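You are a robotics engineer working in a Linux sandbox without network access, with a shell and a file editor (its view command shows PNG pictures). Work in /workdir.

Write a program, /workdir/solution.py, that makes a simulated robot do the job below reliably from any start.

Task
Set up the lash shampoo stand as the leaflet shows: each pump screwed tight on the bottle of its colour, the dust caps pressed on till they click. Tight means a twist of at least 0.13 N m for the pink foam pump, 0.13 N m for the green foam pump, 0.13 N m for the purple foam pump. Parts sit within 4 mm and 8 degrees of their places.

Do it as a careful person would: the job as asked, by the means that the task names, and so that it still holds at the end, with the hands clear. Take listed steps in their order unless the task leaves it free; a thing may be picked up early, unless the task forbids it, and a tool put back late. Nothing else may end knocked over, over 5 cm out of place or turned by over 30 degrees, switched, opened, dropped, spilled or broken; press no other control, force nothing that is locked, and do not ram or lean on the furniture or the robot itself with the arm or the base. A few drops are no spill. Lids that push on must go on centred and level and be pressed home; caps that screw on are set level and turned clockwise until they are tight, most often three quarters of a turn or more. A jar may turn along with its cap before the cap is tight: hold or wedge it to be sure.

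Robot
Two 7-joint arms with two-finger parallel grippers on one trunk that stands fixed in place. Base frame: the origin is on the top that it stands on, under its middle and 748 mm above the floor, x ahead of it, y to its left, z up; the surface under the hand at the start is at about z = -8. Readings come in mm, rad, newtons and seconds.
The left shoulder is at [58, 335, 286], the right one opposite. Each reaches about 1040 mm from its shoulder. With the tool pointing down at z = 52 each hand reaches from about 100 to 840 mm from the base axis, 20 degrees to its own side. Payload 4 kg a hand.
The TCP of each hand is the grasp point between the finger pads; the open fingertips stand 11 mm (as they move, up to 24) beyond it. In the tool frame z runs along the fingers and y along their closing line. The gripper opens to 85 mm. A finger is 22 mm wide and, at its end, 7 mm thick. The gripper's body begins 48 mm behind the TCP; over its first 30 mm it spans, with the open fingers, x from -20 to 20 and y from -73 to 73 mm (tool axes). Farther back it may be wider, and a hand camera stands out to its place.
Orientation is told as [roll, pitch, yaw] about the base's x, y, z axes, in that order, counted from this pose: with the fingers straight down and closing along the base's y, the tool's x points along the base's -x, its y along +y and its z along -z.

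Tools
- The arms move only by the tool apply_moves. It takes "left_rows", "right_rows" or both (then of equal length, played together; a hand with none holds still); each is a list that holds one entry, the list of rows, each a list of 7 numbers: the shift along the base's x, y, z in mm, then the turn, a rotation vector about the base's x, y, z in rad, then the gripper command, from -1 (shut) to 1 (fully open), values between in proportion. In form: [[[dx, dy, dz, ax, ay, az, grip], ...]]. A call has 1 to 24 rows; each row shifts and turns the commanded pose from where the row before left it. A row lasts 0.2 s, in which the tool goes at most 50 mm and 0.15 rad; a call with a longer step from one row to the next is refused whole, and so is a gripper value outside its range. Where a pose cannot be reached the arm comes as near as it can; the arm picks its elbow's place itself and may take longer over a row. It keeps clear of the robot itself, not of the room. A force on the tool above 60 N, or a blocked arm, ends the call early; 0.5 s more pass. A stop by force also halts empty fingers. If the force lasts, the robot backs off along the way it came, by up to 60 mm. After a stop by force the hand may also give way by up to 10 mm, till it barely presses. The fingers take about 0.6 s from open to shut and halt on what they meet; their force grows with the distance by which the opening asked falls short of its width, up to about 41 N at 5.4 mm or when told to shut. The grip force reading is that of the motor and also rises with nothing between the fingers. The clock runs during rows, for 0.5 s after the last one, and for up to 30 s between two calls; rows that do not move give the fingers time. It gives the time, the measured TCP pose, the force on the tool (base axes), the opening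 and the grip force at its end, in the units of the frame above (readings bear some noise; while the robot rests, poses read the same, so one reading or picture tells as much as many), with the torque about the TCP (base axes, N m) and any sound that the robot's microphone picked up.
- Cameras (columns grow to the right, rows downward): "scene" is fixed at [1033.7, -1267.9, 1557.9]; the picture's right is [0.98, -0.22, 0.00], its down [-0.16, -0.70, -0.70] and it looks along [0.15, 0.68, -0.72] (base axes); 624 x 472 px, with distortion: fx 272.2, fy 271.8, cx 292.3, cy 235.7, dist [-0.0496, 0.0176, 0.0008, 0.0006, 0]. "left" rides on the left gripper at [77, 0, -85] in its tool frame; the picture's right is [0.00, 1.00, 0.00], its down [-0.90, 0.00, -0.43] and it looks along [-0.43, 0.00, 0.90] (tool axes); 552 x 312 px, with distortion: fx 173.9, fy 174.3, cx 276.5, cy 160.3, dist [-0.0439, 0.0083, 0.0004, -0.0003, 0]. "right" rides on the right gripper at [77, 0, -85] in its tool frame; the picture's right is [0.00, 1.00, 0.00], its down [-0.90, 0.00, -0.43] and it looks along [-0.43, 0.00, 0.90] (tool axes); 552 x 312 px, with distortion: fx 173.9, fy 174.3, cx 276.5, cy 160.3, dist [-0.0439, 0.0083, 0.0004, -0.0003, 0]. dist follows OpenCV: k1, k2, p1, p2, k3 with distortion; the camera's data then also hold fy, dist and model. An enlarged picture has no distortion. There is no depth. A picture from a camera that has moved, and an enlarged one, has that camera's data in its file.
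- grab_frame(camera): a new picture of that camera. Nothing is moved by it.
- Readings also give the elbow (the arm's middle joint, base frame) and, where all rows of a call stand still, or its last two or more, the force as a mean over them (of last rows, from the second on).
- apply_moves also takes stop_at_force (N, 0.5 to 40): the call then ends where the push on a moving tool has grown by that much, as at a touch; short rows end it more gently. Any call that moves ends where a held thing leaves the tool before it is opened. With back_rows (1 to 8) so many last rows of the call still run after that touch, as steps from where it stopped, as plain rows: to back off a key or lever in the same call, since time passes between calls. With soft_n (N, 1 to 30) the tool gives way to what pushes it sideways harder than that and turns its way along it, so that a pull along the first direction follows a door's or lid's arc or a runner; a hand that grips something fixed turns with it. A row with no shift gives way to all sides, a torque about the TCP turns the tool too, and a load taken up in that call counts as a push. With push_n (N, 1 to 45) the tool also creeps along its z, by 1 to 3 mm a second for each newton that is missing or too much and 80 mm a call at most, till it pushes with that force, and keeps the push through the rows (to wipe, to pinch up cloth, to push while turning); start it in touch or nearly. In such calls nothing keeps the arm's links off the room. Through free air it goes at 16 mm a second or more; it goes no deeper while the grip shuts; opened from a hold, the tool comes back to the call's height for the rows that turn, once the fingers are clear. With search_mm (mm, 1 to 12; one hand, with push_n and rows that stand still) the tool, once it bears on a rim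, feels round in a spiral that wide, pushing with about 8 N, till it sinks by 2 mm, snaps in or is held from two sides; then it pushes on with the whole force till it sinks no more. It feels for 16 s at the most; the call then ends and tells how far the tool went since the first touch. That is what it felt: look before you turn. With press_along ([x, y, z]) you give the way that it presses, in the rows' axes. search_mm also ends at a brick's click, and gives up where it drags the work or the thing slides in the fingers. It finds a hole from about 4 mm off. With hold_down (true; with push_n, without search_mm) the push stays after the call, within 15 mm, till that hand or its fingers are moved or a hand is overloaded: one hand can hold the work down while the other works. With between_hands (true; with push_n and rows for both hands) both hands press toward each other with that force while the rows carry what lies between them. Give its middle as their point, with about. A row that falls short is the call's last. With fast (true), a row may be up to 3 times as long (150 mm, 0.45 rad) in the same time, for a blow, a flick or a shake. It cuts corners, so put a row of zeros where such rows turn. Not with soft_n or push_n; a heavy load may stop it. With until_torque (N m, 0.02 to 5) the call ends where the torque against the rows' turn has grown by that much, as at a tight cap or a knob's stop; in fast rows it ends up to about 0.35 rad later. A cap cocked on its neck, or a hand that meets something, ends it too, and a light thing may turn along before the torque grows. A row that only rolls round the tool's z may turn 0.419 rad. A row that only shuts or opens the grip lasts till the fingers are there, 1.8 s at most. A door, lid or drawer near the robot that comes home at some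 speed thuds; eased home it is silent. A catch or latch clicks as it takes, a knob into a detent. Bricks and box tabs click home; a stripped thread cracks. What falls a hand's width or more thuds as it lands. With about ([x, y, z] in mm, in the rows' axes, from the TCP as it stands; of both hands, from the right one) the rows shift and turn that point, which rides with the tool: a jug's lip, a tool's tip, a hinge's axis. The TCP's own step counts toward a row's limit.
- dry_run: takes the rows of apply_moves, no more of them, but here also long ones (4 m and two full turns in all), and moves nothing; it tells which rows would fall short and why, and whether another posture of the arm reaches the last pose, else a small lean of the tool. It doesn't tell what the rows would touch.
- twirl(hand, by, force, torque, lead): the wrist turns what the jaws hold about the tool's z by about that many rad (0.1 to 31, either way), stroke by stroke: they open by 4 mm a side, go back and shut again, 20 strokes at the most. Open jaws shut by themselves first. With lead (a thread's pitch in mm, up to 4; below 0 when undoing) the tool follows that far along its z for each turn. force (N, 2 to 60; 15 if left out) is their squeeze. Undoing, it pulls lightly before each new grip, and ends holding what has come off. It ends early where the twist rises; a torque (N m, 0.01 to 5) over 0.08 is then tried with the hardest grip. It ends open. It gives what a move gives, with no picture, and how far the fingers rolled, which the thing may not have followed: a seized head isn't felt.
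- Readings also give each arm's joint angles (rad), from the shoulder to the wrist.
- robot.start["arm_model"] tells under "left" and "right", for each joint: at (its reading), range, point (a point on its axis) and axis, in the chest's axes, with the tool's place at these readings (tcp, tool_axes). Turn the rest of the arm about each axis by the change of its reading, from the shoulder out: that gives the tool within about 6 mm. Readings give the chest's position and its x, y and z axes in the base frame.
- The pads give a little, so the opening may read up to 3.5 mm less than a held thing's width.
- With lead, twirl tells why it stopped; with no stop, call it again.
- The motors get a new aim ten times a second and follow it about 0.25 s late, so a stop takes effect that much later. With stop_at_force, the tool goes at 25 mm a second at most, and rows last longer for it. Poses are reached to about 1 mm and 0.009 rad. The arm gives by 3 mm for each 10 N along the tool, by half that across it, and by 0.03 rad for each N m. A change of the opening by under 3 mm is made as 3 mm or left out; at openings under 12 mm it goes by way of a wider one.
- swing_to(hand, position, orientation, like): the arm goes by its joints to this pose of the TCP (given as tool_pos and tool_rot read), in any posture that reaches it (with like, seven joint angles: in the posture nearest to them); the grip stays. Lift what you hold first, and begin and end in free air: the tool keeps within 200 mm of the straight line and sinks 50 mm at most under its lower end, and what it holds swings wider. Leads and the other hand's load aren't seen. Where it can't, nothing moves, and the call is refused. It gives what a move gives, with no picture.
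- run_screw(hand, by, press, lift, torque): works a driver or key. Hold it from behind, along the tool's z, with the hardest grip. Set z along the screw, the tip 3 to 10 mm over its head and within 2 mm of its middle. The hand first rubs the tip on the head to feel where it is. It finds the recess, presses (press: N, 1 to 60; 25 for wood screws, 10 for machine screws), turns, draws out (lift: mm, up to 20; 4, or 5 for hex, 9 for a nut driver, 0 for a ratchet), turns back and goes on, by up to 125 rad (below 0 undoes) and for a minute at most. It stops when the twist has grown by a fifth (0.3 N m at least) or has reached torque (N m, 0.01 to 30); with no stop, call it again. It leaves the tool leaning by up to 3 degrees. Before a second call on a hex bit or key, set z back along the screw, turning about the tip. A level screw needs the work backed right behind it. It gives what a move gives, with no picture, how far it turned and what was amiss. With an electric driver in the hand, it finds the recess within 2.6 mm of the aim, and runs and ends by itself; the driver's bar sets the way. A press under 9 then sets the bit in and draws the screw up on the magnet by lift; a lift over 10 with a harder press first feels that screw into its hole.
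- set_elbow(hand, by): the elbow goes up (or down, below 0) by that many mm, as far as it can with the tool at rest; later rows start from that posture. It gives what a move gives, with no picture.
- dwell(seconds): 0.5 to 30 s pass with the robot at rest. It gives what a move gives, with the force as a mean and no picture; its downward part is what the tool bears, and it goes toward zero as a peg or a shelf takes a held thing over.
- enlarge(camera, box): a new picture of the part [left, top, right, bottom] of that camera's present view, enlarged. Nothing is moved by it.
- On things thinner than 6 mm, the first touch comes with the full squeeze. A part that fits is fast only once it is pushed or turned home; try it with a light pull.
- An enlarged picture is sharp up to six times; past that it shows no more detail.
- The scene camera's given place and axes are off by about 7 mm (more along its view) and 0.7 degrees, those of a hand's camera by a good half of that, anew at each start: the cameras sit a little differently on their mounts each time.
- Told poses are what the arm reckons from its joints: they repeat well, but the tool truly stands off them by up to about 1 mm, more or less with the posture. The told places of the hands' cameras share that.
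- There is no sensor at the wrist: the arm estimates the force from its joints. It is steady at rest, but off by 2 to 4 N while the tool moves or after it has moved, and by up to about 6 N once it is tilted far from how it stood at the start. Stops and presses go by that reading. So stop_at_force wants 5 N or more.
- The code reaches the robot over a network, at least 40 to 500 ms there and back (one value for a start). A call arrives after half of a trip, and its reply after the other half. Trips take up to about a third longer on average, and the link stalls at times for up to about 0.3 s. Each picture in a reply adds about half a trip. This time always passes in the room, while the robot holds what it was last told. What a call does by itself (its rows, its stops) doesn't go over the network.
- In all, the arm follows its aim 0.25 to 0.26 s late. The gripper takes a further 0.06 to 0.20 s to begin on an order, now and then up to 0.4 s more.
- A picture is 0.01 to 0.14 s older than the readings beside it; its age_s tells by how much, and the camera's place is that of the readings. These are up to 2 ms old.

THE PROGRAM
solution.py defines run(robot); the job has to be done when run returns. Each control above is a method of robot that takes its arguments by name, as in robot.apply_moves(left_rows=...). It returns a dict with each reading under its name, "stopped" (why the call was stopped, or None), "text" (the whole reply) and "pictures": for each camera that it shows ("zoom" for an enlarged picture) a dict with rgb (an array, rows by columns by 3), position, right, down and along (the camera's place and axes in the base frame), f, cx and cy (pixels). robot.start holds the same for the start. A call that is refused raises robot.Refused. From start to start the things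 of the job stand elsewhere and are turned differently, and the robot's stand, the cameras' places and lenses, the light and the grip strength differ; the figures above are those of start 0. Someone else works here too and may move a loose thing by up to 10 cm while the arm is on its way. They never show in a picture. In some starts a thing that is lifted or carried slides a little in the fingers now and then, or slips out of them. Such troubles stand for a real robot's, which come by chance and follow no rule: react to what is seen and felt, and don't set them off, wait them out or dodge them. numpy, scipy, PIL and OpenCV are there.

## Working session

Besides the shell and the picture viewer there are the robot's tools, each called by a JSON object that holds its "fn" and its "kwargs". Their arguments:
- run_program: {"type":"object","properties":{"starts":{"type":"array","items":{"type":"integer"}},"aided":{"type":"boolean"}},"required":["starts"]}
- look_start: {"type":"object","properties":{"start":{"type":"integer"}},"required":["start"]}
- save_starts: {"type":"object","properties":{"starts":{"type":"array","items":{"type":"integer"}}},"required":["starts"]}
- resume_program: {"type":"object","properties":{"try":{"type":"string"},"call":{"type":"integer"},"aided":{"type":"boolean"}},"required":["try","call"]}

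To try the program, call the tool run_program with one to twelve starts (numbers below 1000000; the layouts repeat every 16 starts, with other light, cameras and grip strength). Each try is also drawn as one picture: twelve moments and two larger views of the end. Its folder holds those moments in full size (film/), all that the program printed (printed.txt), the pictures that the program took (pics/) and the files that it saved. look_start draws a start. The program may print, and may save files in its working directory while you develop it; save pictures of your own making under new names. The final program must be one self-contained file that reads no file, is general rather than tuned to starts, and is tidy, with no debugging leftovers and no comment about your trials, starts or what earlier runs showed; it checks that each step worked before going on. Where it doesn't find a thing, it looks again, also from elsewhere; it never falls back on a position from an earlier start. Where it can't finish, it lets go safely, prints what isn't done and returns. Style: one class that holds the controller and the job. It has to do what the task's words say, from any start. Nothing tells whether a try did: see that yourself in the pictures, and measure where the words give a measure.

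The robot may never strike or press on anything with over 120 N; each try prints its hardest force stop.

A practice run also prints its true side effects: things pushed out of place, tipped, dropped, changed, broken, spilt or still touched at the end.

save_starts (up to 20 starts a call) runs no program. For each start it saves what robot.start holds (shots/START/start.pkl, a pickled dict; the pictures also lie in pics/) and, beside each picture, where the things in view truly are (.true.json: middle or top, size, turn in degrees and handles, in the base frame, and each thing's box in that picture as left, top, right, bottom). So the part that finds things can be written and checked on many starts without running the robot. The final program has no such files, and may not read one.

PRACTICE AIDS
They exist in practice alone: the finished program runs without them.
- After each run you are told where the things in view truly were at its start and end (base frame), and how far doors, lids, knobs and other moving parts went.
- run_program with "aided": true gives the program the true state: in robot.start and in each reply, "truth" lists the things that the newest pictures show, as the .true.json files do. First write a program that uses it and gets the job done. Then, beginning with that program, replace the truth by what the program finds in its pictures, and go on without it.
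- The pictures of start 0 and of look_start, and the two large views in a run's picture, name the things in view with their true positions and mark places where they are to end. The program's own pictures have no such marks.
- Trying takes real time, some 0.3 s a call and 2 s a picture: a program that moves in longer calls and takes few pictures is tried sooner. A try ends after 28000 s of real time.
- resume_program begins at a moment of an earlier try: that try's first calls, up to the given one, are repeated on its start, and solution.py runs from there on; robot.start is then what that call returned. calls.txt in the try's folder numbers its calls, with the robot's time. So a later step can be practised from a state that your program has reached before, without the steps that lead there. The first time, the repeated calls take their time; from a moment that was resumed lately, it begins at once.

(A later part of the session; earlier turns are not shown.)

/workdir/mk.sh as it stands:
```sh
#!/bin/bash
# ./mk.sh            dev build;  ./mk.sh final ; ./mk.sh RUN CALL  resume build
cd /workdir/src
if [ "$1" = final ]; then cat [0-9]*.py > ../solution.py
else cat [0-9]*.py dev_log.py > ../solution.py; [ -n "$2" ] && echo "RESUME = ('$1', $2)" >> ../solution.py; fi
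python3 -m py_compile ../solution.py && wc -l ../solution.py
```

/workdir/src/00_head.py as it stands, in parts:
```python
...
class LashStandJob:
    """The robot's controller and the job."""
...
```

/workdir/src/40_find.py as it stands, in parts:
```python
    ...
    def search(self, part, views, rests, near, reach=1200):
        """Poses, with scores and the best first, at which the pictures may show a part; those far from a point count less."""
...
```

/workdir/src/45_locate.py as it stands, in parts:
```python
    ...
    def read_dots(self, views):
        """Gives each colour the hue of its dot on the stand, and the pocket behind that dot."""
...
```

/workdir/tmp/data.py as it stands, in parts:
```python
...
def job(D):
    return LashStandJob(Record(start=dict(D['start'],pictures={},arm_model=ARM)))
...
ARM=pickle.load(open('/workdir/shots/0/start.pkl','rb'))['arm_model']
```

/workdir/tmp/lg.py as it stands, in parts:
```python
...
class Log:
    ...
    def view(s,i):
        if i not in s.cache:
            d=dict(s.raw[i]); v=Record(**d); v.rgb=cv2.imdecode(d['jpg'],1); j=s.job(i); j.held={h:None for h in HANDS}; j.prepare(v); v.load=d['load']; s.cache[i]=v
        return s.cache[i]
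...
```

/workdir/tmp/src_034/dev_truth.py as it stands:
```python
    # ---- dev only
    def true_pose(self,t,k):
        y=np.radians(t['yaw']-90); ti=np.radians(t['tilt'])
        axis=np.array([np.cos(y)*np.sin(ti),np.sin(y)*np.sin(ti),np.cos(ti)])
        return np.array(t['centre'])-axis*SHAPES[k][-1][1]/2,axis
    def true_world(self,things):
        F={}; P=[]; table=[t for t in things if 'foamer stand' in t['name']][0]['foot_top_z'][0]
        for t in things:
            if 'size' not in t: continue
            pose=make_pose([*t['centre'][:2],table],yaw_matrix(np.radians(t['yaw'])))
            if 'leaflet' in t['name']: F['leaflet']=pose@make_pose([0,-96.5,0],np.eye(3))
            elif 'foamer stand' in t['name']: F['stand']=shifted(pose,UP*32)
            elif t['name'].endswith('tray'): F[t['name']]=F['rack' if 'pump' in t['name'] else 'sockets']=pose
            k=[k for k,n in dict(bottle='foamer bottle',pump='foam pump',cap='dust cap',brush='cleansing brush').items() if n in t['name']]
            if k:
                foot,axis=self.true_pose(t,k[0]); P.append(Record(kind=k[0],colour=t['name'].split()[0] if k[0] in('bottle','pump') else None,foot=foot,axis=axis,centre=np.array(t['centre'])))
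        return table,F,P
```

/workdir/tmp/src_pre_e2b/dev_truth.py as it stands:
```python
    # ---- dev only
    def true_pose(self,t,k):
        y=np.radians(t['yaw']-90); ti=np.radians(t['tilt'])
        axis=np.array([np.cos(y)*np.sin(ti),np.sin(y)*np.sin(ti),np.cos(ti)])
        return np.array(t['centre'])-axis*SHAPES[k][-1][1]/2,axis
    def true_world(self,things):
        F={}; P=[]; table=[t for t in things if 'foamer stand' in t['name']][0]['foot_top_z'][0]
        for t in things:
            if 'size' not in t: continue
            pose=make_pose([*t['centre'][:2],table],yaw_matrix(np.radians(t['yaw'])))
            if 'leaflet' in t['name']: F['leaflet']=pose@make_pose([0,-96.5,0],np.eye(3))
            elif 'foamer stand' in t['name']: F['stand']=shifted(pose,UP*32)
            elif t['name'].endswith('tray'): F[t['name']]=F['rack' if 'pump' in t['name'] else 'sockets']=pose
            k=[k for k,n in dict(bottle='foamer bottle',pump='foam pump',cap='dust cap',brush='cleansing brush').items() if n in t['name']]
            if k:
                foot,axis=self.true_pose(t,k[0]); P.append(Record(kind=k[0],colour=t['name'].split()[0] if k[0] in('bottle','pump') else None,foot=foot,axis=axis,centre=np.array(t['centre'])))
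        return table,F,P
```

```bash
cd /workdir && cat src/50_handle.py src/60_job.py
```

```text
    # ------------------------------------------------------------------ handling parts

    def reach_for(self, grasp, then=()):
        """Brings a hand to where it is a straight way from a grasp; tells whether it could."""
        return self.travel(grasp.grip.hand, shifted(grasp.pose, -60 * grasp.pose[:3, 2]), [grasp.pose, *then], grasp.grip.opening)

    def close_on(self, part, grasp, correction):
        """Goes on to a grasp, shifted by a correction, and shuts the fingers on the part; returns their opening."""
        hand, goal = grasp.grip.hand, shifted(grasp.pose, correction)
        part.tried.append(goal)
        self.move(hand, shifted(goal, -30 * goal[:3, 2]))
        if self.lower(hand, goal, 8.0) and norm(self.pose(hand)[:3, 3] - goal[:3, 3]) > 4:
            raise Trouble(f"the fingers met something on their way to the {self.name(part)}")
        self.settle(hand, goal)
        opening = self.set_jaws(hand, grasp.grip.width - SQUEEZE[part.kind])
        if not -3.8 < opening - grasp.grip.width < 4.5:
            raise Trouble(f"the fingers did not close on the {self.name(part)}")
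        return opening

    def take(self, part, grasps):
        """Picks a part up by the first grasp that the arm can get to; returns the hand, or None."""
        for grasp in distinct(grasps, lambda grasp: grasp.pose, 10):
            hand, way_out = grasp.grip.hand, self.way_out(part, grasp)
            if way_out and self.reach_for(grasp, shifted(grasp.pose, way_out)):
                break
        else:
            return None
        opening = self.close_on(part, grasp, self.confirm(part, hand))
        tool = self.pose(hand)
        in_hand = np.linalg.inv(tool) @ self.part_pose(part)
        axis = unit(in_hand[:3, 2] * (1, 0, 1))
        held_point = (in_hand[:3, 3] + grasp.grip.station * in_hand[:3, 2]) * (1, 0, 1)
        self.held[hand] = Record(part=part, width=grasp.grip.width, opening=opening, tries=0,
                                 in_hand=make_pose(held_point - grasp.grip.station * axis, axis_frame(axis)))
        part.foot, part.seat = None, None
        for way in way_out:
            self.move(hand, shifted(tool, way), 20.0)
        self.check_hold(hand)
        return hand

    def nudge(self, part):
        """Pushes a part that can't be gripped where it lies a little way toward free room."""
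        for push in distinct(self.pushes(part), lambda push: push.pose, 8):
            hand, hover, end = push.hand, shifted(push.pose, -60 * push.pose[:3, 2]), shifted(push.pose, push.way)
            if self.travel(hand, hover, [push.pose, end], 1.0):
                part.tried.append(push.pose)
                if not self.lower(hand, push.pose):
                    self.move(hand, end, 10.0, stop_at_force=7)
                    self.note(part, shifted(self.part_pose(part), 0.7 * (self.pose(hand)[:3, 3] - push.pose[:3, 3])))
                    self.move(hand, push.pose, 15.0)
                return self.back_off()
        raise Trouble(f"found no way to grip the {self.name(part)}")

    def check_hold(self, hand):
        """Looks at how the held part lies in the fingers; returns by how far its ends have slid."""
        held, tool = self.held[hand], self.pose(hand)
        kind, before = held.part.kind, tool @ held.in_hand
        view = self.look(hand, self.middle(kind, before), 0.55 * SHAPES[kind][-1][1] + 12)
        freedom = np.array([[*tool[:3, 0], 0, 0, 0], [*tool[:3, 2], 0, 0, 0], [0, 0, 0, *(0.02 * tool[:3, 1])]])
        kept, score = self.fit(kind, before, [view], 0.4 * freedom, ["load"], (1.0, 0.5))
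        shifts = [out * tool[:3, 2] for out in (-6, 0, 6, 12)]
        shifts += [along * before[:3, 2] for along in (-32, -24, -16, -8, 8, 16, 24) if abs(along) < 1.5 * SAG[kind] + 9]
        guesses = [twisted(before, np.r_[shift, turn * tool[:3, 1]], tool[:3, 3] + 12 * tool[:3, 2] - shift)
                   for shift in shifts for turn in (-0.4, -0.2, 0, 0.2, 0.4)]
        slid, slid_score = max((self.fit(kind, guess, [view], 3 * freedom, ["load"]) for guess in guesses),
                               key=lambda result: result[1])
        pose = slid if slid_score > max(1.15 * score, score + 0.07, SEEN + 0.03) else kept
        held.in_hand = np.linalg.inv(tool) @ pose
        ends = [(0, 0, 0), (0, 0, SHAPES[kind][-1][1])]
        return norm(transform(pose, ends) - transform(before, ends)).max()

    def let_go(self, hand):
        """Opens the fingers where the held part stands, and draws the hand back."""
        held, self.held[hand] = self.held[hand], None
        pose = self.pose(hand)
        self.note(held.part, pose @ held.in_hand)
        held.part.tried = []
        self.set_jaws(hand, held.width + 10)
        self.move(hand, shifted(pose, -20 * pose[:3, 2]), 10.0)
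        self.move(hand, shifted(pose, -55 * pose[:3, 2]))

    def set_down(self, hand, seat):
        """Sets the held part on a tray so that it can be taken by a better grasp."""
        for pose in distinct(self.rest_options(hand, seat), lambda pose: pose, 12):
            if self.travel(hand, shifted(pose, UP * 50), [pose]):
                self.check_hold(hand)
                self.move(hand, shifted(pose, UP * 15))
                self.lower(hand, shifted(pose, -UP * 8))
                return self.let_go(hand)
        raise Trouble(f"found no place to set the {self.name(self.held[hand].part)} down")

    def upright_over(self, hand, seat):
        """The pose, nearest to the hand's own, in which the held part stands on a seat."""
        part = self.pose(hand) @ self.held[hand].in_hand
        lean = np.cross(part[:3, 2], UP)
        axes = turn_matrix(unit(lean) * np.arctan2(norm(lean), part[2, 2])) @ part[:3, :3]
        return make_pose(transform(self.fixed["stand"], [seat])[0], axes) @ np.linalg.inv(self.held[hand].in_hand)

    def carry(self, hand, seat):
        """Brings the held part upright over its seat; tells whether the arm can."""
        held = self.held[hand]
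        rise = UP * (SEAT_WAY[held.part.kind] + SAG[held.part.kind] + MARGIN)
        for _ in range(4):
            poses, costs = self.seat_options(hand, held.part.kind, held.in_hand, held.width, seat)
            costs += 0.15 * self.effort(hand, poses)
            options = poses[np.argsort(costs)[:np.isfinite(costs).sum()]]
            if not any(self.travel(hand, shifted(pose, rise), [pose]) for pose in distinct(options, lambda pose: pose, 8)):
                return False
            if max(self.check_hold(hand), self.check_stand(hand)) < 4:
                break
        return True

    def insert(self, hand, seat):
        """Lowers the held part onto its seat, feeling round for the opening where it meets a rim."""
        held = self.held[hand]
        kind, goal = held.part.kind, self.upright_over(hand, seat)
        height, step = SEAT_WAY[kind] + 8, {"brush": 1.2, "bottle": 1.3}.get(kind, 2.0)
        offsets = [np.zeros(3)] + [step * ring_number * heading(2 * np.pi * k / (6 * ring_number))
                                   for ring_number in (1, 2) for k in range(6 * ring_number)]
        for taps, offset in enumerate(offsets):
            self.settle(hand, shifted(goal, offset + UP * height))
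            if not self.lower(hand, shifted(goal, offset - UP * 9)):
                raise Trouble(f"the {self.name(held.part)} met nothing where its seat should be")
            height = self.pose(hand)[2, 3] - goal[2, 3]
            if height < (6 if taps < 4 else min(SEAT_WAY[kind] - 10, 25)):
                return
            height += 4
            self.move(hand, shifted(self.pose(hand), UP * 4))
            if taps % 5 == 0 and max(self.check_hold(hand), self.check_stand(hand)) > 4:
                raise Trouble(f"the {self.name(held.part)} or the stand has shifted")
            if kind == "cap" and taps == 6:
                held.in_hand = held.in_hand @ CAP_FLIP
                raise Trouble("the cap seems to be upside down")
        raise Trouble(f"the {self.name(held.part)} did not go in")

    def back_off(self):
        """Takes both hands out from among the things, the upper one first."""
        for hand in sorted(HANDS, key=lambda hand: -self.pose(hand)[2, 3]):
            pose, held = self.pose(hand), self.held[hand]
            if pose[2, 3] < SAFE_HEIGHT - 40:
                if not held and self.state[hand + "_opening"] > self.opening[hand] + 2:
                    self.set_jaws(hand, self.state[hand + "_opening"] + 9)
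                ways = [UP * 100, UP * 50] if held else [-65 * pose[:3, 2], UP * 65]
                costs = [self.rate(hand, shifted(pose, way / 2)[None], [way / 2], self.opening[hand], [], self.load(hand), -50)[0]
                         for way in ways]
                self.move(hand, shifted(pose, ways[int(np.argmin(np.add(costs, (0, 2))))]), 20.0)
            if not self.parked and not held and self.pose(OTHER[hand])[2, 3] < pose[2, 3] and self.fixed:
                with contextlib.suppress(Trouble):
                    self.park(hand)

    def pick_up(self, part, seat):
        """Takes a part, if it can by a grasp that also serves to seat it; returns the hand, or None."""
        direct = self.grasps(part, seat)
        return (self.take(part, [grasp for grasp in direct if grasp.cost < 9]) or self.take(part, self.grasps(part))
                or self.take(part, direct) or self.take(part, self.grasps(part, play=5.0)))

    def holder(self, part):
        return next((hand for hand in HANDS if self.held[hand] and self.held[hand].part is part), None)

    def bring(self, part, seat):
        """Puts a part on its seat, with a change of grip where that is needed, and sees that it is there."""
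        for _ in range(6):
            if not self.holder(part):
                self.locate(part)
                for other in [other for other in self.parts if other.in_doubt]:
                    with contextlib.suppress(Trouble):
                        self.locate(other, everywhere=False)
                if self.is_on(part, seat):
                    return
                if not self.pick_up(part, seat):
                    self.nudge(part)
                    continue
            hand = self.holder(part)
            self.held[hand].tries += 1
            if self.held[hand].tries <= 2 and self.fit_to_seat(hand) and self.carry(hand, seat):
                self.insert(hand, seat)
                self.let_go(hand)
            else:
                self.set_down(hand, seat)
        raise Trouble(f"the {self.name(part)} does not sit in its place")

    def fit_to_seat(self, hand):
        """Whether the fingers hold the part by a stretch that stays clear of its seat."""
        held = self.held[hand]
        station = transform(np.linalg.inv(held.in_hand), [(0, 0, 12)])[0, 2]
        return abs(station - HOLDS[held.part.kind][0][0]) < 20

    def is_on(self, part, seat, leeway=7.0):
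        """Whether a part stands on a seat; if so, it is taken to go with the stand from now on."""
        def miss():
            return transform(np.linalg.inv(self.fixed["stand"]), [part.seen_at])[0] - self.middle(part.kind, make_pose(seat, np.eye(3)))

        part.seat = None
        if part.axis[2] > 0.99 and abs(miss()[2]) < leeway:
            if 2 < norm(miss()[:2]) < 110:
                self.check_stand(min(HANDS, key=lambda hand: hand in self.parked))
            if norm(miss()[:2]) < 4.5:
                self.note_seated(part, seat)
        return part.seat is not None

    # ------------------------------------------------------------------ making parts fast

    @staticmethod
    def poses_over(part, station):
        """Upright tool poses at a station of a seated part, in steps of ten degrees clockwise."""
        return make_pose(part.foot + UP * station, yaw_matrix(-np.radians(np.arange(0, 360, 10))) @ TOOL_DOWN)

    def teams(self, pump, bottle):
        """Ways to turn a pump, the best first: a hand, its arc, and a grasp of the other hand on the bottle, if any."""
        turns, found = self.poses_over(pump, COLLAR_TOP + fingertip(SHOULDER_WIDTH) - THREAD_TRAVEL), []

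        def add(hand, costs, grasp, extra):
            for count in (4, 6, 9, 13, 19, 25):
                arcs = np.add.outer(np.arange(len(turns)), np.arange(count)) % len(turns)
                arc = arcs[costs[arcs].mean(1).argmin()]
                found.append(Record(hand=hand, arc=turns[arc], grasp=grasp, cost=extra + costs[arc].mean() + 12 / count))

        for hand in HANDS:
            costs = self.rate(hand, turns, [UP * 55], SHOULDER_WIDTH + 14, [pump, bottle])
            covers = self.cover(self.posture(hand, shifted(turns[:, None], np.outer((0, 25, 55), UP))), SHOULDER_WIDTH + 14)
            add(hand, costs, None, 20 - 4 * pump.failures)
            for grip in self.grips("bottle", BRACING_HOLDS, range(46, 89, 6), True, 9.0, [OTHER[hand]]):
                poses = self.part_pose(bottle) @ self.grip_poses(grip, np.radians(np.arange(0, 360, 7.5)))
                for pose, cost in zip(poses, self.rate_picks(grip, poses, [bottle]) + self.staleness(bottle, poses)):
                    if np.isfinite(cost):
                        gaps = apart(covers, self.cover(self.posture(grip.hand, pose), grip.width)).min(1)
                        add(hand, costs + np.where(gaps > 2, 3 * np.exp(-gaps / 15), np.inf), Record(grip=grip, pose=pose), cost)
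        return sorted((team for team in found if np.isfinite(team.cost)), key=lambda team: team.cost)

    def team_up(self, pump):
        """Has one hand hold a pump's bottle, if that can be done, and brings the other one over the pump."""
        bottle = next(part for part in self.parts if (part.kind, part.colour) == ("bottle", pump.colour))
        for team in distinct(self.teams(pump, bottle), lambda team: team.grasp.pose if team.grasp else team.arc[0], 8):
            if team.grasp is None:
                self.park(OTHER[team.hand])
            elif self.reach_for(team.grasp):
                self.close_on(bottle, team.grasp, self.confirm(pump, team.grasp.grip.hand))
            else:
                continue
            self.parked.discard(team.hand)
            team.arc = shifted(team.arc, (pump.foot - team.arc[0, :3, 3]) * (1, 1, 0))
            if self.go(team.hand, shifted(team.arc[0], UP * 55), [*team.arc[::3], team.arc[-1]]):
                return team
            break
        raise Trouble(f"no hand gets over the {self.name(pump)}")

    def roll(self, hand, angle, pace, **options):
        """Turns an upright hand clockwise by an angle."""
        count = max(int(np.ceil(abs(angle) / pace)), 1)
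        return self.play(hand, [(0, 0, 0, 0, 0, -angle / count)] * count, **options)

    def felt_twist(self, hand, **options):
        """The mean reading of the twist against a hand over a few small clockwise steps."""
        return np.mean([self.roll(hand, 0.05, 0.05, **options)[hand + "_moment"][2] for _ in range(7)][2:])

    def grip_shoulder(self, hand, pose):
        """Shuts the fingers on a pump's shoulder, just over its collar."""
        for tries in range(5):
            self.settle(hand, pose)
            width = self.set_jaws(hand, SHOULDER_WIDTH - 7)
            if -1 - tries / 2 < width - SHOULDER_WIDTH < 2:
                return
            self.set_jaws(hand, SHOULDER_WIDTH + 14)
            pose = shifted(pose, UP * (1.5 if width > SHOULDER_WIDTH else -2.0))
        raise Trouble("the fingers did not find the pump's shoulder")

    def tighten(self, team):
        """Turns a pump stroke by stroke till it resists; returns the twist that it then bears."""
        hand, start, stroke = team.hand, shifted(team.arc[0], UP * (THREAD_TRAVEL + 1)), np.radians(10) * (len(team.arc) - 1)
        push, enough = (SCREW_PUSH, 2 * TIGHT_TWIST) if team.grasp else (JAM_PUSH, 1.2 * TIGHT_TWIST)
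        self.opening[hand] = SHOULDER_WIDTH + 14
        self.move(hand, shifted(start, UP * 32))
        self.lower(hand, start, 8.0)
        turns, twist, stalled = 0.0, 0.0, False
        while twist < enough and turns < 2 * THREAD_TURNS + stalled:
            idle = self.felt_twist(hand) if stalled else None
            self.grip_shoulder(hand, start)
            self.play(hand, np.zeros((3, 6)), push_n=push)
            if stalled:
                twist, stalled = self.felt_twist(hand, push_n=push) - idle, False
            else:
                stalled = bool(self.roll(hand, stroke, 0.2, push_n=push, until_torque=0.35)["stopped"]) or turns > THREAD_TURNS
            start[2, 3] = min(start[2, 3], self.pose(hand)[2, 3])
            back = (pose_steps(np.array([self.pose(hand), start]))[0, 5] + 0.5) % (2 * np.pi) - 0.5
            turns += max(back, 0.3) / (2 * np.pi)
            self.play(hand, np.zeros((3, 6)), push_n=2)
            self.set_jaws(hand, SHOULDER_WIDTH + 14)
            if twist < enough:
                self.roll(hand, -back, 0.4)
        return twist

    def screw(self, pump):
        """Screws a pump on, and checks its twist and how deep it sits."""
        twist = self.tighten(self.team_up(pump))
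        self.back_off()
        if twist < TIGHT_TWIST:
            raise Trouble(f"the {self.name(pump)} did not come tight")
        seat = np.r_[pump.seat[:2], SEAT_HEIGHT["pump"] - THREAD_TRAVEL]
        self.note_seated(pump, seat + UP)
        self.locate(pump)
        if not self.is_on(pump, seat, 3.0):
            raise Trouble(f"the {self.name(pump)} is tight but not all the way down")

    def press_home(self, cap):
        """Presses on a cap with the fingertips till it clicks or sits at the height of one that has."""
        poses = self.poses_over(cap, SHAPES["cap"][-1][1] + fingertip(14.0))
        options = [Record(hand=hand, pose=pose, cost=cost + (hand in self.parked)) for hand in HANDS for pose, cost in
                   zip(poses, self.rate(hand, poses, [UP * 50], 25.0, [cap]) + 0.3 * self.effort(hand, poses)) if np.isfinite(cost)]
        for option in distinct(sorted(options, key=lambda option: option.cost), lambda option: option.pose, 8):
            hand, home = option.hand, option.pose
            if self.travel(hand, shifted(home, UP * 50), [home], 85.0):
                break
        else:
            raise Trouble("no hand gets over the cap")
        if self.check_stand(hand) > 8:
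            raise Trouble("the stand has moved")
        home = shifted(home, (cap.foot - home[:3, 3]) * (1, 1, 0))
        clicks, self.opening[hand] = self.clicks, 14.0
        self.settle(hand, shifted(home, UP * 14))
        if self.lower(hand, shifted(home, -UP * 9)) and self.pose(hand)[2, 3] < home[2, 3] + 9:
            self.play(hand, np.zeros((8, 6)), push_n=CAP_PUSH)
            cap.fast = self.clicks > clicks or abs(self.pose(hand)[2, 3] - home[2, 3]) < 1.5
            self.play(hand, np.zeros((4, 6)), push_n=2)
        self.move(hand, shifted(home, UP * 50))
        if not cap.fast:
            raise Trouble("the cap did not click")

    # ------------------------------------------------------------------ the job

    def seat_for(self, part):
        """Where on the stand a part belongs: caps and brushes take the first seat that is free."""
        if part.seat is not None:
            return part.seat
        taken = [tuple(other.seat[:2]) for other in self.parts if other.kind == part.kind and other.seat is not None]
        places = [self.pockets[part.colour]] if part.colour else BRUSH_HOLES if part.kind == "brush" else POCKETS
        return np.array([*next(place for place in places if place not in taken), SEAT_HEIGHT[part.kind]])

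    def install(self, part):
        clicks = self.clicks
        self.bring(part, self.seat_for(part))
        if part.kind == "pump":
            self.screw(part)
        elif part.kind == "cap" and self.clicks == clicks:
            self.press_home(part)
        part.fast = True

    def difficulty(self, part):
        if self.holder(part):
            return -100.0
        grasps = self.grasps(part, self.seat_for(part)) if part.foot is not None else []
        return (grasps[0].cost if grasps else 12.0) + 5 * max(part.failures - 2, 0) - 20 * (part.foot is None)

    def attempt(self, step, *arguments):
        """Runs a step and tells whether it worked; if not, the hands are drawn clear."""
        try:
            step(*arguments)
            return True
        except (Trouble, self.robot.Refused) as trouble:
            print(f"Setback: {trouble}.")
            with contextlib.suppress(Trouble, self.robot.Refused):
                self.back_off()
            return False

    def install_all(self, kind):
        """Installs the parts of one kind, the easiest first; tells whether all are done."""
        while pending := [part for part in self.parts if part.kind == kind and not part.fast]:
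            part = min(pending, key=self.difficulty) if len(pending) > 1 else pending[0]
            part.failures += not self.attempt(self.install, part)
            if part.failures >= ATTEMPTS:
                return False
        return True

    def clear_hand(self, hand):
        if self.held[hand]:
            self.set_down(hand, self.seat_for(self.held[hand].part))
        self.park(hand)

    def run(self):
        if any(self.attempt(self.get_bearings) for _ in range(3)):
            all(self.install_all(kind) for kind in ("bottle", "pump", "cap", "brush"))
        for hand in sorted(HANDS, key=lambda hand: self.held[hand] is None):
            any(self.attempt(self.clear_hand, hand) for _ in range(2))
        undone = [self.name(part) for part in self.parts if not part.fast]
        print(f"Not done: {', '.join(undone)}." if undone else "The stand is set up.")


def run(robot):
    LashStandJob(robot).run()
```

```bash
cd /workdir && cat src/dev_log.py; cat tmp/lg.py tmp/t_search.py; df -h /workdir | tail -1; nproc; free -g
```

```text
# ---- dev only: logging wrapper
import pickle, time, copy, os
np.set_printoptions(precision=1, suppress=True, linewidth=220)
cv2.setNumThreads(1)
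Base = LashStandJob
class LashStandJob(Base):
    dropped = set(); dice = np.random.default_rng()
    n = 0; depth = 0; truth = {}; log = None; pics = 0
    def say(self, *a):
        print(f"[{self.n} {self.state['t']:.0f}s cpu{time.process_time():.0f}]" + " " * self.depth, *a, flush=True)
    def __init__(self, robot):
        if RESUME: robot.start.setdefault('arm_model', pickle.load(open('/workdir/shots/0/start.pkl', 'rb'))['arm_model'])
        super().__init__(robot)
    def snapshot(self, field=False):
        return {k: ({a: b for a, b in v.items() if a not in ('pictures', 'arm_model')} if k == 'state' else v) for k, v in vars(self).items() if k not in ('robot', 'log', 'depth') and (field or k != 'field')}
    def dump(self, tag, **data):
        if self.log is None: self.log = open('log.pkl', 'wb')
        pickle.dump((tag, self.n, data), self.log); self.log.flush()
    def call(self, control, **a):
        if DROPS and control == 'swing_to' and self.held[a['hand']] and id(self.held[a['hand']].part) not in self.dropped and self.dice.random() < DROPS:
            h = a['hand']; self.dropped.add(id(self.held[h].part)); q = self.angles(h); q = q + self.dice.uniform(0.05, 1) * (np.array(a['like']) - q); p = self.links(h, q).tool
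            self.call('swing_to', hand=h, position=p[:3, 3].tolist(), like=q.tolist(), orientation=Rotation.from_matrix(p[:3, :3] @ TOOL_DOWN).as_euler("xyz").tolist())
            pp = self.pose(h) @ self.held[h].in_hand; self.say('FORCED DROP', self.name(self.held[h].part), self.middle(self.held[h].part.kind, pp), pp[:3, 2])
            o = self.opening[h]; self.opening[h] = 70; self.call('apply_moves', **self.rows(h, np.zeros((5, 6)))); self.opening[h] = o
            return self.call('apply_moves', **self.rows(h, np.zeros((1, 6))))
        self.n += 1
        try: r = super().call(control, **a)
        except self.robot.Refused as e:
            self.say('   REFUSED', control, np.array(a.get('position', 0)), np.array(a.get('like', 0)), str(e)[:300]); self.dump('refused', state=self.snapshot(), a=a); raise
        if control == 'swing_to' and np.abs(self.angles(a['hand']) - a['like']).max() > 0.12: self.say('   posture off', np.round(self.angles(a['hand']) - a['like'], 2).tolist(), np.array(a['like']))
        for t in r.get('truth') or []:
            if 'size' in t and control == 'enlarge': self.seen.append(t)
        extra = [l.split(';')[0].replace('the force on the tool changed by as much as was asked', 'F')[:150] for l in r['text'].split('\n') if l.startswith(('heard', 'stopped')) or 'short' in l]
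        if extra:
            h = a.get('hand') or ('left' if 'left_rows' in a else 'right')
            self.say('   !', extra, r.get(h + '_tool_pos'), r.get(h + '_contact_force'))
        return r
    seen = []
    def can_follow(self, hand, path):
        real = self.robot; got = []
        self.robot = Record(Refused=real.Refused, dry_run=lambda **a: got.append(real.dry_run(**a)) or got[-1])
        try: ok = super().can_follow(hand, path)
        finally: self.robot = real
        self.n += 1
        if not ok:
            self.say('   dry run refused', hand, path[-1][:3, 3], got[0]['text'][:330].replace('\n', ' ') if got else 'REFUSED')
            self.dump('dry', state=self.snapshot(), hand=hand, path=path, text=got[0]['text'] if got else '')
        return ok
    def picture(self, hand, box):
        self.seen = []
        v = super().picture(hand, box); self.pics += 1; v.id = self.n
        self.dump('view', id=v.id, truth=self.seen, load=v.load, jpg=cv2.imencode('.jpg', v.rgb, [cv2.IMWRITE_JPEG_QUALITY, 97, cv2.IMWRITE_JPEG_SAMPLING_FACTOR, cv2.IMWRITE_JPEG_SAMPLING_FACTOR_444])[1],
                  **{k: getattr(v, k) for k in ('hand', 'f', 'told', 'tool', 'centre', 'opening')})
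        return v
    def err(self, kind, pose, colour=None):
        n = dict(bottle='foamer bottle', pump='foam pump', cap='dust cap', brush='cleansing brush', stand='foamer stand')[kind]
        c = pose[:3, 3] + pose[:3, 2] * (SHAPES[kind][-1][1] / 2 if kind in SHAPES else -16)
        T = [t for t in self.seen if n in t['name'] and (not colour or colour in t['name'])]
        if not T: return ''
        t = min(T, key=lambda t: norm(c - t['centre']))
        return f"err {c - t['centre']} tilt {np.degrees(np.arccos(np.clip(pose[2, 2], -1, 1))):.0f}/{t['tilt']} yaw {t['yaw']}"
    def fit(self, *a, **k):
        r = super().fit(*a, **k); self.last_fit = r; self.scores.append(r[1]); return r
    scores = []
    def recognise(self, part, pose, views, size=4.0):
        self.dump('recognise', state=self.snapshot(), part=[p is part for p in self.parts].index(True), pose=pose, views=[v.id for v in views], size=size)
        s = super().recognise(part, pose, views, size); p = self.last_fit[0]; ok = s > SEEN
        if ok: p = self.part_pose(part)
        self.say('recognise', self.name(part), size, [v.id for v in views], ok, f'{s:.2f} col {self.likeness(part, p, views):.2f} std {self.steadiness(part, p):.2f}', self.middle(part.kind, p), 'moved', self.middle(part.kind, p) - self.middle(part.kind, pose), self.err(part.kind, p, part.colour))
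        return s
    def confirm(self, part, hand):
        st = pickle.dumps(self.snapshot()); a = part.seen_at
        try: return super().confirm(part, hand)
        finally:
            self.dump('confirm', state=pickle.loads(st), hand=hand, views=[self.n]); p, s = self.last_fit
            self.say('confirm', f'{s:.2f}', 'moved', self.middle(part.kind, p) - a, self.err(part.kind, p, part.colour))
    def search(self, part, views, rests, near, reach=1200):
        self.dump('search', state=self.snapshot(), part=[p is part for p in self.parts].index(True), views=[v.id for v in views], rests=rests, near=near, reach=reach)
        r = super().search(part, views, rests, near, reach)
        self.say('search', self.name(part), len(views), [(round(float(s), 2), self.middle(part.kind, p).round().tolist(), round(float(p[2, 2]), 1)) for p, s in r[:4]], 'TRUE', [(t['centre'], t['tilt']) for t in self.seen if part.kind in t['name'] and 'tray' not in t['name'] and (part.colour or '') in t['name']]); return r
    def check_hold(self, hand):
        self.scores = []; st = pickle.dumps(self.snapshot()); r = super().check_hold(hand); h = self.held[hand]
        self.dump('hold', state=pickle.loads(st), hand=hand, after=h.in_hand, views=[self.n])
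        self.say('hold', f'slid {r:.1f} scores {self.scores[0]:.2f} {max(self.scores):.2f} w {self.state[hand + "_opening"]}', self.err(h.part.kind, self.pose(hand) @ h.in_hand, h.part.colour)); return r
    def check_stand(self, hand):
        self.scores = []; st = pickle.dumps(self.snapshot()); r = super().check_stand(hand)
        self.dump('stand', state=pickle.loads(st), hand=hand, after=self.fixed['stand'], views=[self.n])
        self.say('stand', f'moved {r:.1f} score {self.scores[0]:.2f}', self.err('stand', self.fixed['stand'])); return r
    def roll(self, hand, angle, pace, **k):
        p = self.pose(hand); r = super().roll(hand, angle, pace, **k); self.twists.append(r[hand + '_moment'][2])
        if 'until_torque' in k: self.say('stroke', hand, f'{turn_between(p, self.pose(hand)):.2f}/{angle:.2f}', self.pose(hand)[:3, 3], 'w', r[hand + '_opening'], r[hand + '_contact_force'], 'Mz', r[hand + '_moment'][2])
        return r
    twists = []
    def felt_twist(self, hand, **k):
        self.twists = []; r = super().felt_twist(hand, **k); self.say('twist', k, self.twists, f'{r:.2f}'); return r
    def team_up(self, pump):
        self.dump('team', state=self.snapshot()); t = super().team_up(pump); self.say('team', t.hand, len(t.arc), f'c{t.cost:.1f}', t.grasp and vars(t.grasp.grip)); return t
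    def way_out(self, part, g):
        r = super().way_out(part, g)
        self.say('grasp %s st%d sl%d side%d d%d c%.1f' % (g.grip.hand, g.grip.station, round(np.degrees(g.grip.slant)), g.grip.side, g.grip.depth, g.cost), None if r is None else r[-1]); return r
    def set_jaws(self, hand, opening):
        r = super().set_jaws(hand, opening)
        if (r > opening + 1 or opening < 15) and abs(r - 29.2) > 0.7: self.say('jaws', round(float(opening), 1), r, self.state[hand + '_grasp_force'])
        return r
    def go(self, hand, goal, then=()):
        r = super().go(hand, goal, then)
        if not r: self.say('   no way', hand, self.pose(hand)[:3, 3], goal[:3, 3]); self.dump('noway', state=self.snapshot(), hand=hand, goal=goal, then=then)
        return r
    def attempt(self, step, *a):
        global LIMIT; LIMIT -= 1
        if LIMIT < 0: raise KeyboardInterrupt
        self.dump('attempt', state=self.snapshot()); self.say('==', step.__name__, *[self.name(x) if isinstance(x, Record) else x for x in a])
        return super().attempt(step, *a)
    def get_bearings(self):
        if RESUME:
            f = open(f'/workdir/runs/{RESUME[0]}/log.pkl', 'rb'); state = self.state
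            while True:
                tag, n, data = pickle.load(f)
                if tag == 'field': self.field = data['field']; self.field.distance = self.field.distance.astype(np.float32)
                if 'state' in data and n == RESUME[1]: break
            vars(self).update(data['state']); self.state.update(state); return
        super().get_bearings()
        if self.field: self.dump('field', field=Record(origin=self.field.origin, cell=self.field.cell, distance=np.clip(np.rint(self.field.distance), -100, 127).astype(np.int8)))
        self.say('table', round(self.table, 1), {k: (p[:2, 3].round().tolist(), round(np.degrees(np.arctan2(p[1, 0], p[0, 0])))) for k, p in self.fixed.items()})
def _trace(name):
    inner = getattr(LashStandJob, name)
    def traced(self, *a, **k):
        self.say(name, *[self.name(x) if isinstance(x, Record) else x for x in a if isinstance(x, (Record, str))]); self.depth += 1
        try: return inner(self, *a, **k)
        finally: self.depth -= 1
    traced.__name__ = name; setattr(LashStandJob, name, traced)
for _n in 'locate nudge set_down carry insert let_go screw press_home back_off survey_table'.split(): _trace(_n)
def run(robot):
    import resource, traceback, sys
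    with open('log.txt', 'w') as f, contextlib.redirect_stdout(f):
        try: LashStandJob(robot).run()
        except KeyboardInterrupt: print('limit')
        except Exception: traceback.print_exc(file=f); print('CRASH')
    L = open('log.txt').read().split('\n')
    print(L[-2], 'setbacks', sum('Setback' in l for l in L), 'MB', resource.getrusage(resource.RUSAGE_SELF).ru_maxrss // 1024)
RESUME = None; LIMIT = 1000; DROPS = 0
exec(open('/workdir/tmp/data.py').read())
class Log:
    def __init__(s,run):
        s.ev=[]; f=open(f'/workdir/runs/{run}/log.pkl','rb'); s.field=None; s.raw={}; s.cache={}
        while True:
            try: e=pickle.load(f)
            except (EOFError,pickle.UnpicklingError): break
            if e[0]=='view': s.raw[e[2]['id']]=e[2]
            elif e[0]=='field': s.field=e[2]['field']; s.field.distance=s.field.distance.astype(np.float32)
            else: s.ev.append(e)
    def event(s,n,tag=None,k=0):
        E=[e for e in s.ev if (tag is None or e[0]==tag)]; m=min(E,key=lambda e:abs(e[1]-n))[1]
        return [e for e in E if e[1]==m][k][2]
    def job(s,n,tag=None,k=0):
        j=LashStandJob.__new__(LashStandJob); j.field=s.field; j.arm_model=ARM; vars(j).update(pickle.loads(pickle.dumps(s.event(n,tag,k)['state']))); return j
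    def view(s,i):
        if i not in s.cache:
            d=dict(s.raw[i]); v=Record(**d); v.rgb=cv2.imdecode(d['jpg'],1); j=s.job(i); j.held={h:None for h in HANDS}; j.prepare(v); v.load=d['load']; s.cache[i]=v
        return s.cache[i]
    def show(s,i,z=1,tag=None):
        v=s.view(i); j=s.job(i,tag); im=cv2.resize(bgr(v),None,fx=z,fy=z,interpolation=cv2.INTER_CUBIC)
        for p in j.parts:
            if p.foot is not None: draw(j,v,p.kind,j.part_pose(p),[p],im,z)
        h=j.held[v.hand]
        if h: draw(j,v,h.part.kind,v.tool@h.in_hand,['load'],im,z)
        cv2.putText(im,str(i),(3,14),0,.5,(0,0,255),1); return im
def plan_view(j,z=3):
    H=(j.field.distance<0).sum(2).T*8.
    im=cv2.applyColorMap(np.uint8(np.clip(H*.85,0,255)),cv2.COLORMAP_TURBO); im[H==0]=0; im=cv2.resize(im,None,fx=z,fy=z,interpolation=0)
    px=lambda q:((q[...,:2]-j.field.origin[:2]+4)/8*z).astype(np.int32)
    for pose,half in j.boxes([]):
        q=transform(pose,np.array([(-1,-1,1),(1,-1,1),(1,1,1),(-1,1,1)])*half); cv2.polylines(im,[px(q)],True,(255,255,255),1)
    for p in j.parts:
        if p.foot is not None:
            for s in placed(j.part_pose(p),part_spheres(p.kind)): cv2.circle(im,tuple(int(v) for v in px(s)),int(s[3]/8*z),dict(pink=(180,120,255),green=(0,255,0),purple=(255,0,160)).get(p.colour,(200,200,200)),-1)
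    return im
exec(open('/workdir/tmp/lg.py').read())
NAMES=dict(bottle='foamer bottle', pump='foam pump', cap='dust cap', brush='cleansing brush')
def truth(L,ids,part):
    T={}
    for i in ids:
        for t in L.raw[i]['truth']:
            if NAMES[part.kind] in t['name'] and (not part.colour or part.colour in t['name']): T[tuple(np.round(np.array(t['centre'])/8))]=t
    return list(T.values())
def judge(part,pose,T):
    c=pose[:3,3]+pose[:3,2]*SHAPES[part.kind][-1][1]/2
    if not T: return 999
    t=min(T,key=lambda t:norm(c-t['centre'])); tilt=np.degrees(np.arccos(np.clip(pose[2,2],-1,1)))
    dt=abs(tilt-t['tilt']); dt=min(dt,abs(180-tilt-t['tilt'])) if part.kind=='cap' else dt
    return norm(c-t['centre'])+dt/3
if __name__=='__main__':
  for run in sys.argv[1:]:
    L=Log(run)
    for tag,n,e in L.ev:
        if tag!='search' or n<137 and os.environ.get('LATE'): continue
        j=LashStandJob.__new__(LashStandJob); j.field=L.field if n>137 else None; j.arm_model=ARM; vars(j).update(pickle.loads(pickle.dumps(e['state'])))
        part=j.parts[e['part']]
        if os.environ.get('KIND',part.kind)!=part.kind or (e['rests']==ODD_RESTS[part.kind] and not os.environ.get('ODD')): continue
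        views=[L.view(i) for i in e['views']]; t=time.time(); r=j.search(part,views,e['rests']); T=truth(L,e['views'],part)
        print(run,n,j.name(part),len(views),len(e['rests']),f'{time.time()-t:.1f}s',' '.join(f'{s:.2f}/{judge(part,p,T):.0f}' for p,s in r[:5]),flush=True)
        if len(L.cache)>80: L.cache={}
/dev/vda        252G  3.8G   78G   5% /
2
               total        used        free      shared  buff/cache   available
Mem:               3           0           2           0           0           3
Swap:              0           0           0
```

```bash
cd /workdir && cat tmp/data.py; ls runs | sed 's/_start.*//' | uniq -c | tail -12; python3 - <<'E'
s=open('tmp/t_search.py').read()
s=s.replace("if __name__","""def fix_hues(L,j):
    if not getattr(j,'hues',None):
        if not hasattr(L,'hues'):
            k=L.job(0,'search'); n=min(e[1] for e in L.ev if e[0]=='search'); ids=[i for i in L.raw if i<=n][-10:]
            k.read_dots([L.view(i) for i in ids]); L.hues=k.hues
        j.hues=L.hues
    return j
def job_of(L,n,e):
    j=LashStandJob.__new__(LashStandJob); j.field=L.field if n>137 else None; j.arm_model=ARM; vars(j).update(pickle.loads(pickle.dumps(e['state']))); return fix_hues(L,j)
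if __name__""")
s=s.replace("        j=LashStandJob.__new__(LashStandJob); j.field=L.field if n>137 else None; j.arm_model=ARM; vars(j).update(pickle.loads(pickle.dumps(e['state'])))\n        part","        j=job_of(L,n,e)\n        part")
s=s.replace("j.search(part,views,e['rests'])","j.search(part,views,e['rests'],e.get('near',part.seen_at),e.get('reach',1200))")
open('tmp/t_search.py','w').write(s)
E
./mk.sh; (KIND=pump timeout 550 python3 tmp/t_search.py 034_start72 > tmp/o1.txt 2>&1 &  KIND=pump timeout 550 python3 tmp/t_search.py 034_start65 030_start49 > tmp/o2.txt 2>&1; wait); cat tmp/o1.txt tmp/o2.txt
```

```text
import sys,json,pickle,time,glob,os
sys.path.insert(0,'/workdir')
FILES=[f for f in sorted(os.listdir('/workdir/src')) if f[0].isdigit()]
open('/workdir/tmp/built.py','w').write(''.join(open('/workdir/src/'+f).read() for f in FILES))
exec(compile(open('/workdir/tmp/built.py').read(),'/workdir/tmp/built.py','exec'))
exec('class LashStandJob(LashStandJob):\n'+open('/workdir/src/dev_truth.py').read())
from mont import mont
np.set_printoptions(precision=2,suppress=True,linewidth=200)
def load(path):
    D=pickle.load(open(path if path.endswith('.pkl') else f'/workdir/runs/{path}/data.pkl','rb'))
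    for v in D['wide']+D['close']+D['stand']+[v for p in D['parts'] for v in p[3]]: v.rgb=cv2.imdecode(v.rgb,1); job(D).prepare(v)
    return D
bgr=lambda v:np.ascontiguousarray(v.rgb[...,::-1])

RUNS=['026_start0']+[f'027_start{i}' for i in range(17,29)]
def job(D):
    return LashStandJob(Record(start=dict(D['start'],pictures={},arm_model=ARM)))
def draw(j,v,kind,pose,skip=(),im=None,z=1):
    im=cv2.resize(bgr(v),None,fx=z,fy=z,interpolation=cv2.INTER_CUBIC) if im is None else im
    e=j.visible_edges(v,kind,pose,skip)
    for p in j.project(v,e[:,:3]): cv2.circle(im,tuple(np.rint(((p+.5)*z-.5)*16).astype(int)),10,(0,255,255),-1,cv2.LINE_AA,4)
    return im
RUNS2=[f'028_start{i}' for i in (45,62,47,32,33,36,37,40,42)]
ARM=pickle.load(open('/workdir/shots/0/start.pkl','rb'))['arm_model']
      1 023
      1 024
      1 025
      1 026
     12 027
      9 028
      2 029
     12 030
      1 031
      1 032
      1 033
      9 034
1968 ../solution.py
034_start72 135 pink pump 32 3 15.6s 0.15/5 0.04/377 0.03/488 0.03/425 0.03/448
034_start72 135 green pump 32 3 6.3s 0.37/2 0.02/82 0.02/428 0.01/533 0.01/96
034_start72 135 purple pump 32 3 7.5s 0.35/1 0.02/85 0.02/510 0.01/109
034_start72 144 pink pump 4 4 3.7s 0.19/7 0.07/562 0.06/392 0.06/555 0.04/541
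034_start72 292 pink pump 4 4 5.0s 0.07/462 0.07/459 0.06/470 0.06/51 0.04/26
034_start72 410 pink pump 32 4 10.1s 0.08/5 0.04/424 0.03/446 0.02/457 0.01/431
034_start72 450 pink pump 4 4 4.1s 0.11/456 0.10/466 0.06/483 0.05/15 0.04/567
034_start72 564 pink pump 32 4 9.8s 0.07/6 0.05/439 0.03/81 0.02/441 0.02/438
034_start72 592 pink pump 4 4 4.1s 0.33/4 0.12/467 0.11/453 0.08/563 0.04/26
034_start72 621 pink pump 4 4 0.9s 0.10/454 0.08/464 0.07/464 0.06/373 0.05/324
034_start72 639 green pump 4 4 1.1s 0.45/1
034_start65 136 pink pump 32 3 19.2s 0.31/2 0.05/635 0.04/478 0.04/459 0.02/491
034_start65 136 green pump 32 3 5.8s 0.12/7 0.04/477 0.03/107 0.02/585 0.02/82
034_start65 136 purple pump 32 3 7.2s 0.35/1 0.05/85 0.03/356 0.01/444 0.01/76
034_start65 151 green pump 4 4 0.5s 0.04/473
034_start65 314 green pump 4 4 0.4s 0.04/476
034_start65 428 green pump 32 4 6.0s 0.06/479 0.06/2 0.04/587 0.02/80 0.01/107
034_start65 457 green pump 4 4 0.6s 0.03/467
034_start65 571 green pump 32 4 7.2s 0.07/479 0.05/6 0.05/7 0.04/587 0.03/67
034_start65 614 green pump 4 4 4.3s 0.34/3 0.04/75 0.04/358 0.03/57 0.01/309
030_start49 175 pink pump 32 3 5.7s 0.25/2 0.05/635 0.02/435 0.01/75
030_start49 175 green pump 32 3 4.3s 0.11/8 0.04/477 0.03/82 0.02/110
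030_start49 175 purple pump 32 3 5.3s 0.36/2 0.03/82 0.03/355
030_start49 195 green pump 4 4 0.5s 0.03/469
030_start49 344 green pump 4 4 0.5s 0.02/336 0.02/467 0.01/399
030_start49 499 green pump 30 4 2.6s 0.06/5 0.05/479 0.03/340 0.03/58 0.02/82
030_start49 538 green pump 4 4 1.0s 0.06/39 0.06/40 0.05/139 0.05/35 0.03/475
030_start49 694 green pump 30 4 2.7s 0.08/5 0.06/478 0.02/60 0.02/61 0.02/82
030_start49 756 green pump 4 4 0.4s 0.08/383 0.05/351 0.03/468 0.00/356 0.00/361
030_start49 910 green pump 30 4 2.8s 0.06/4 0.05/478 0.03/65 0.02/62 0.02/82
030_start49 950 green pump 4 4 0.5s 0.04/338 0.04/368 0.04/348 0.03/468 0.02/336
030_start49 1104 green pump 30 4 2.6s 0.08/5 0.06/478 0.02/68 0.02/341 0.01/56
030_start49 1140 green pump 4 4 0.4s 0.04/370 0.03/336 0.02/468 0.01/397
030_start49 1291 green pump 30 4 2.6s 0.05/4 0.05/478 0.03/340 0.02/65 0.01/87
030_start49 1332 green pump 4 4 0.4s 0.04/348 0.04/463 0.04/328 0.02/336 0.01/402
030_start49 1488 green pump 30 4 2.4s 0.07/477 0.06/6 0.02/345 0.01/64 0.01/87
030_start49 1726 green pump 4 4 0.3s 0.02/336 0.02/469 0.02/402
030_start49 1879 green pump 30 4 2.4s 0.08/478 0.07/5 0.02/84 0.02/340 0.01/62
030_start49 1964 purple pump 4 4 2.2s 0.38/1 0.05/239 0.05/140 0.03/103 0.03/95
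030_start49 2571 green pump 4 4 0.4s 0.04/346 0.01/466 0.01/348 0.01/391
030_start49 2726 green pump 32 4 2.6s 0.07/477 0.06/4 0.02/332 0.01/68 0.01/85
030_start49 2859 green pump 4 4 0.3s 0.03/469 0.01/347 0.01/394
030_start49 3014 green pump 32 4 2.6s 0.08/5 0.06/477 0.02/83 0.01/61 0.01/111
```

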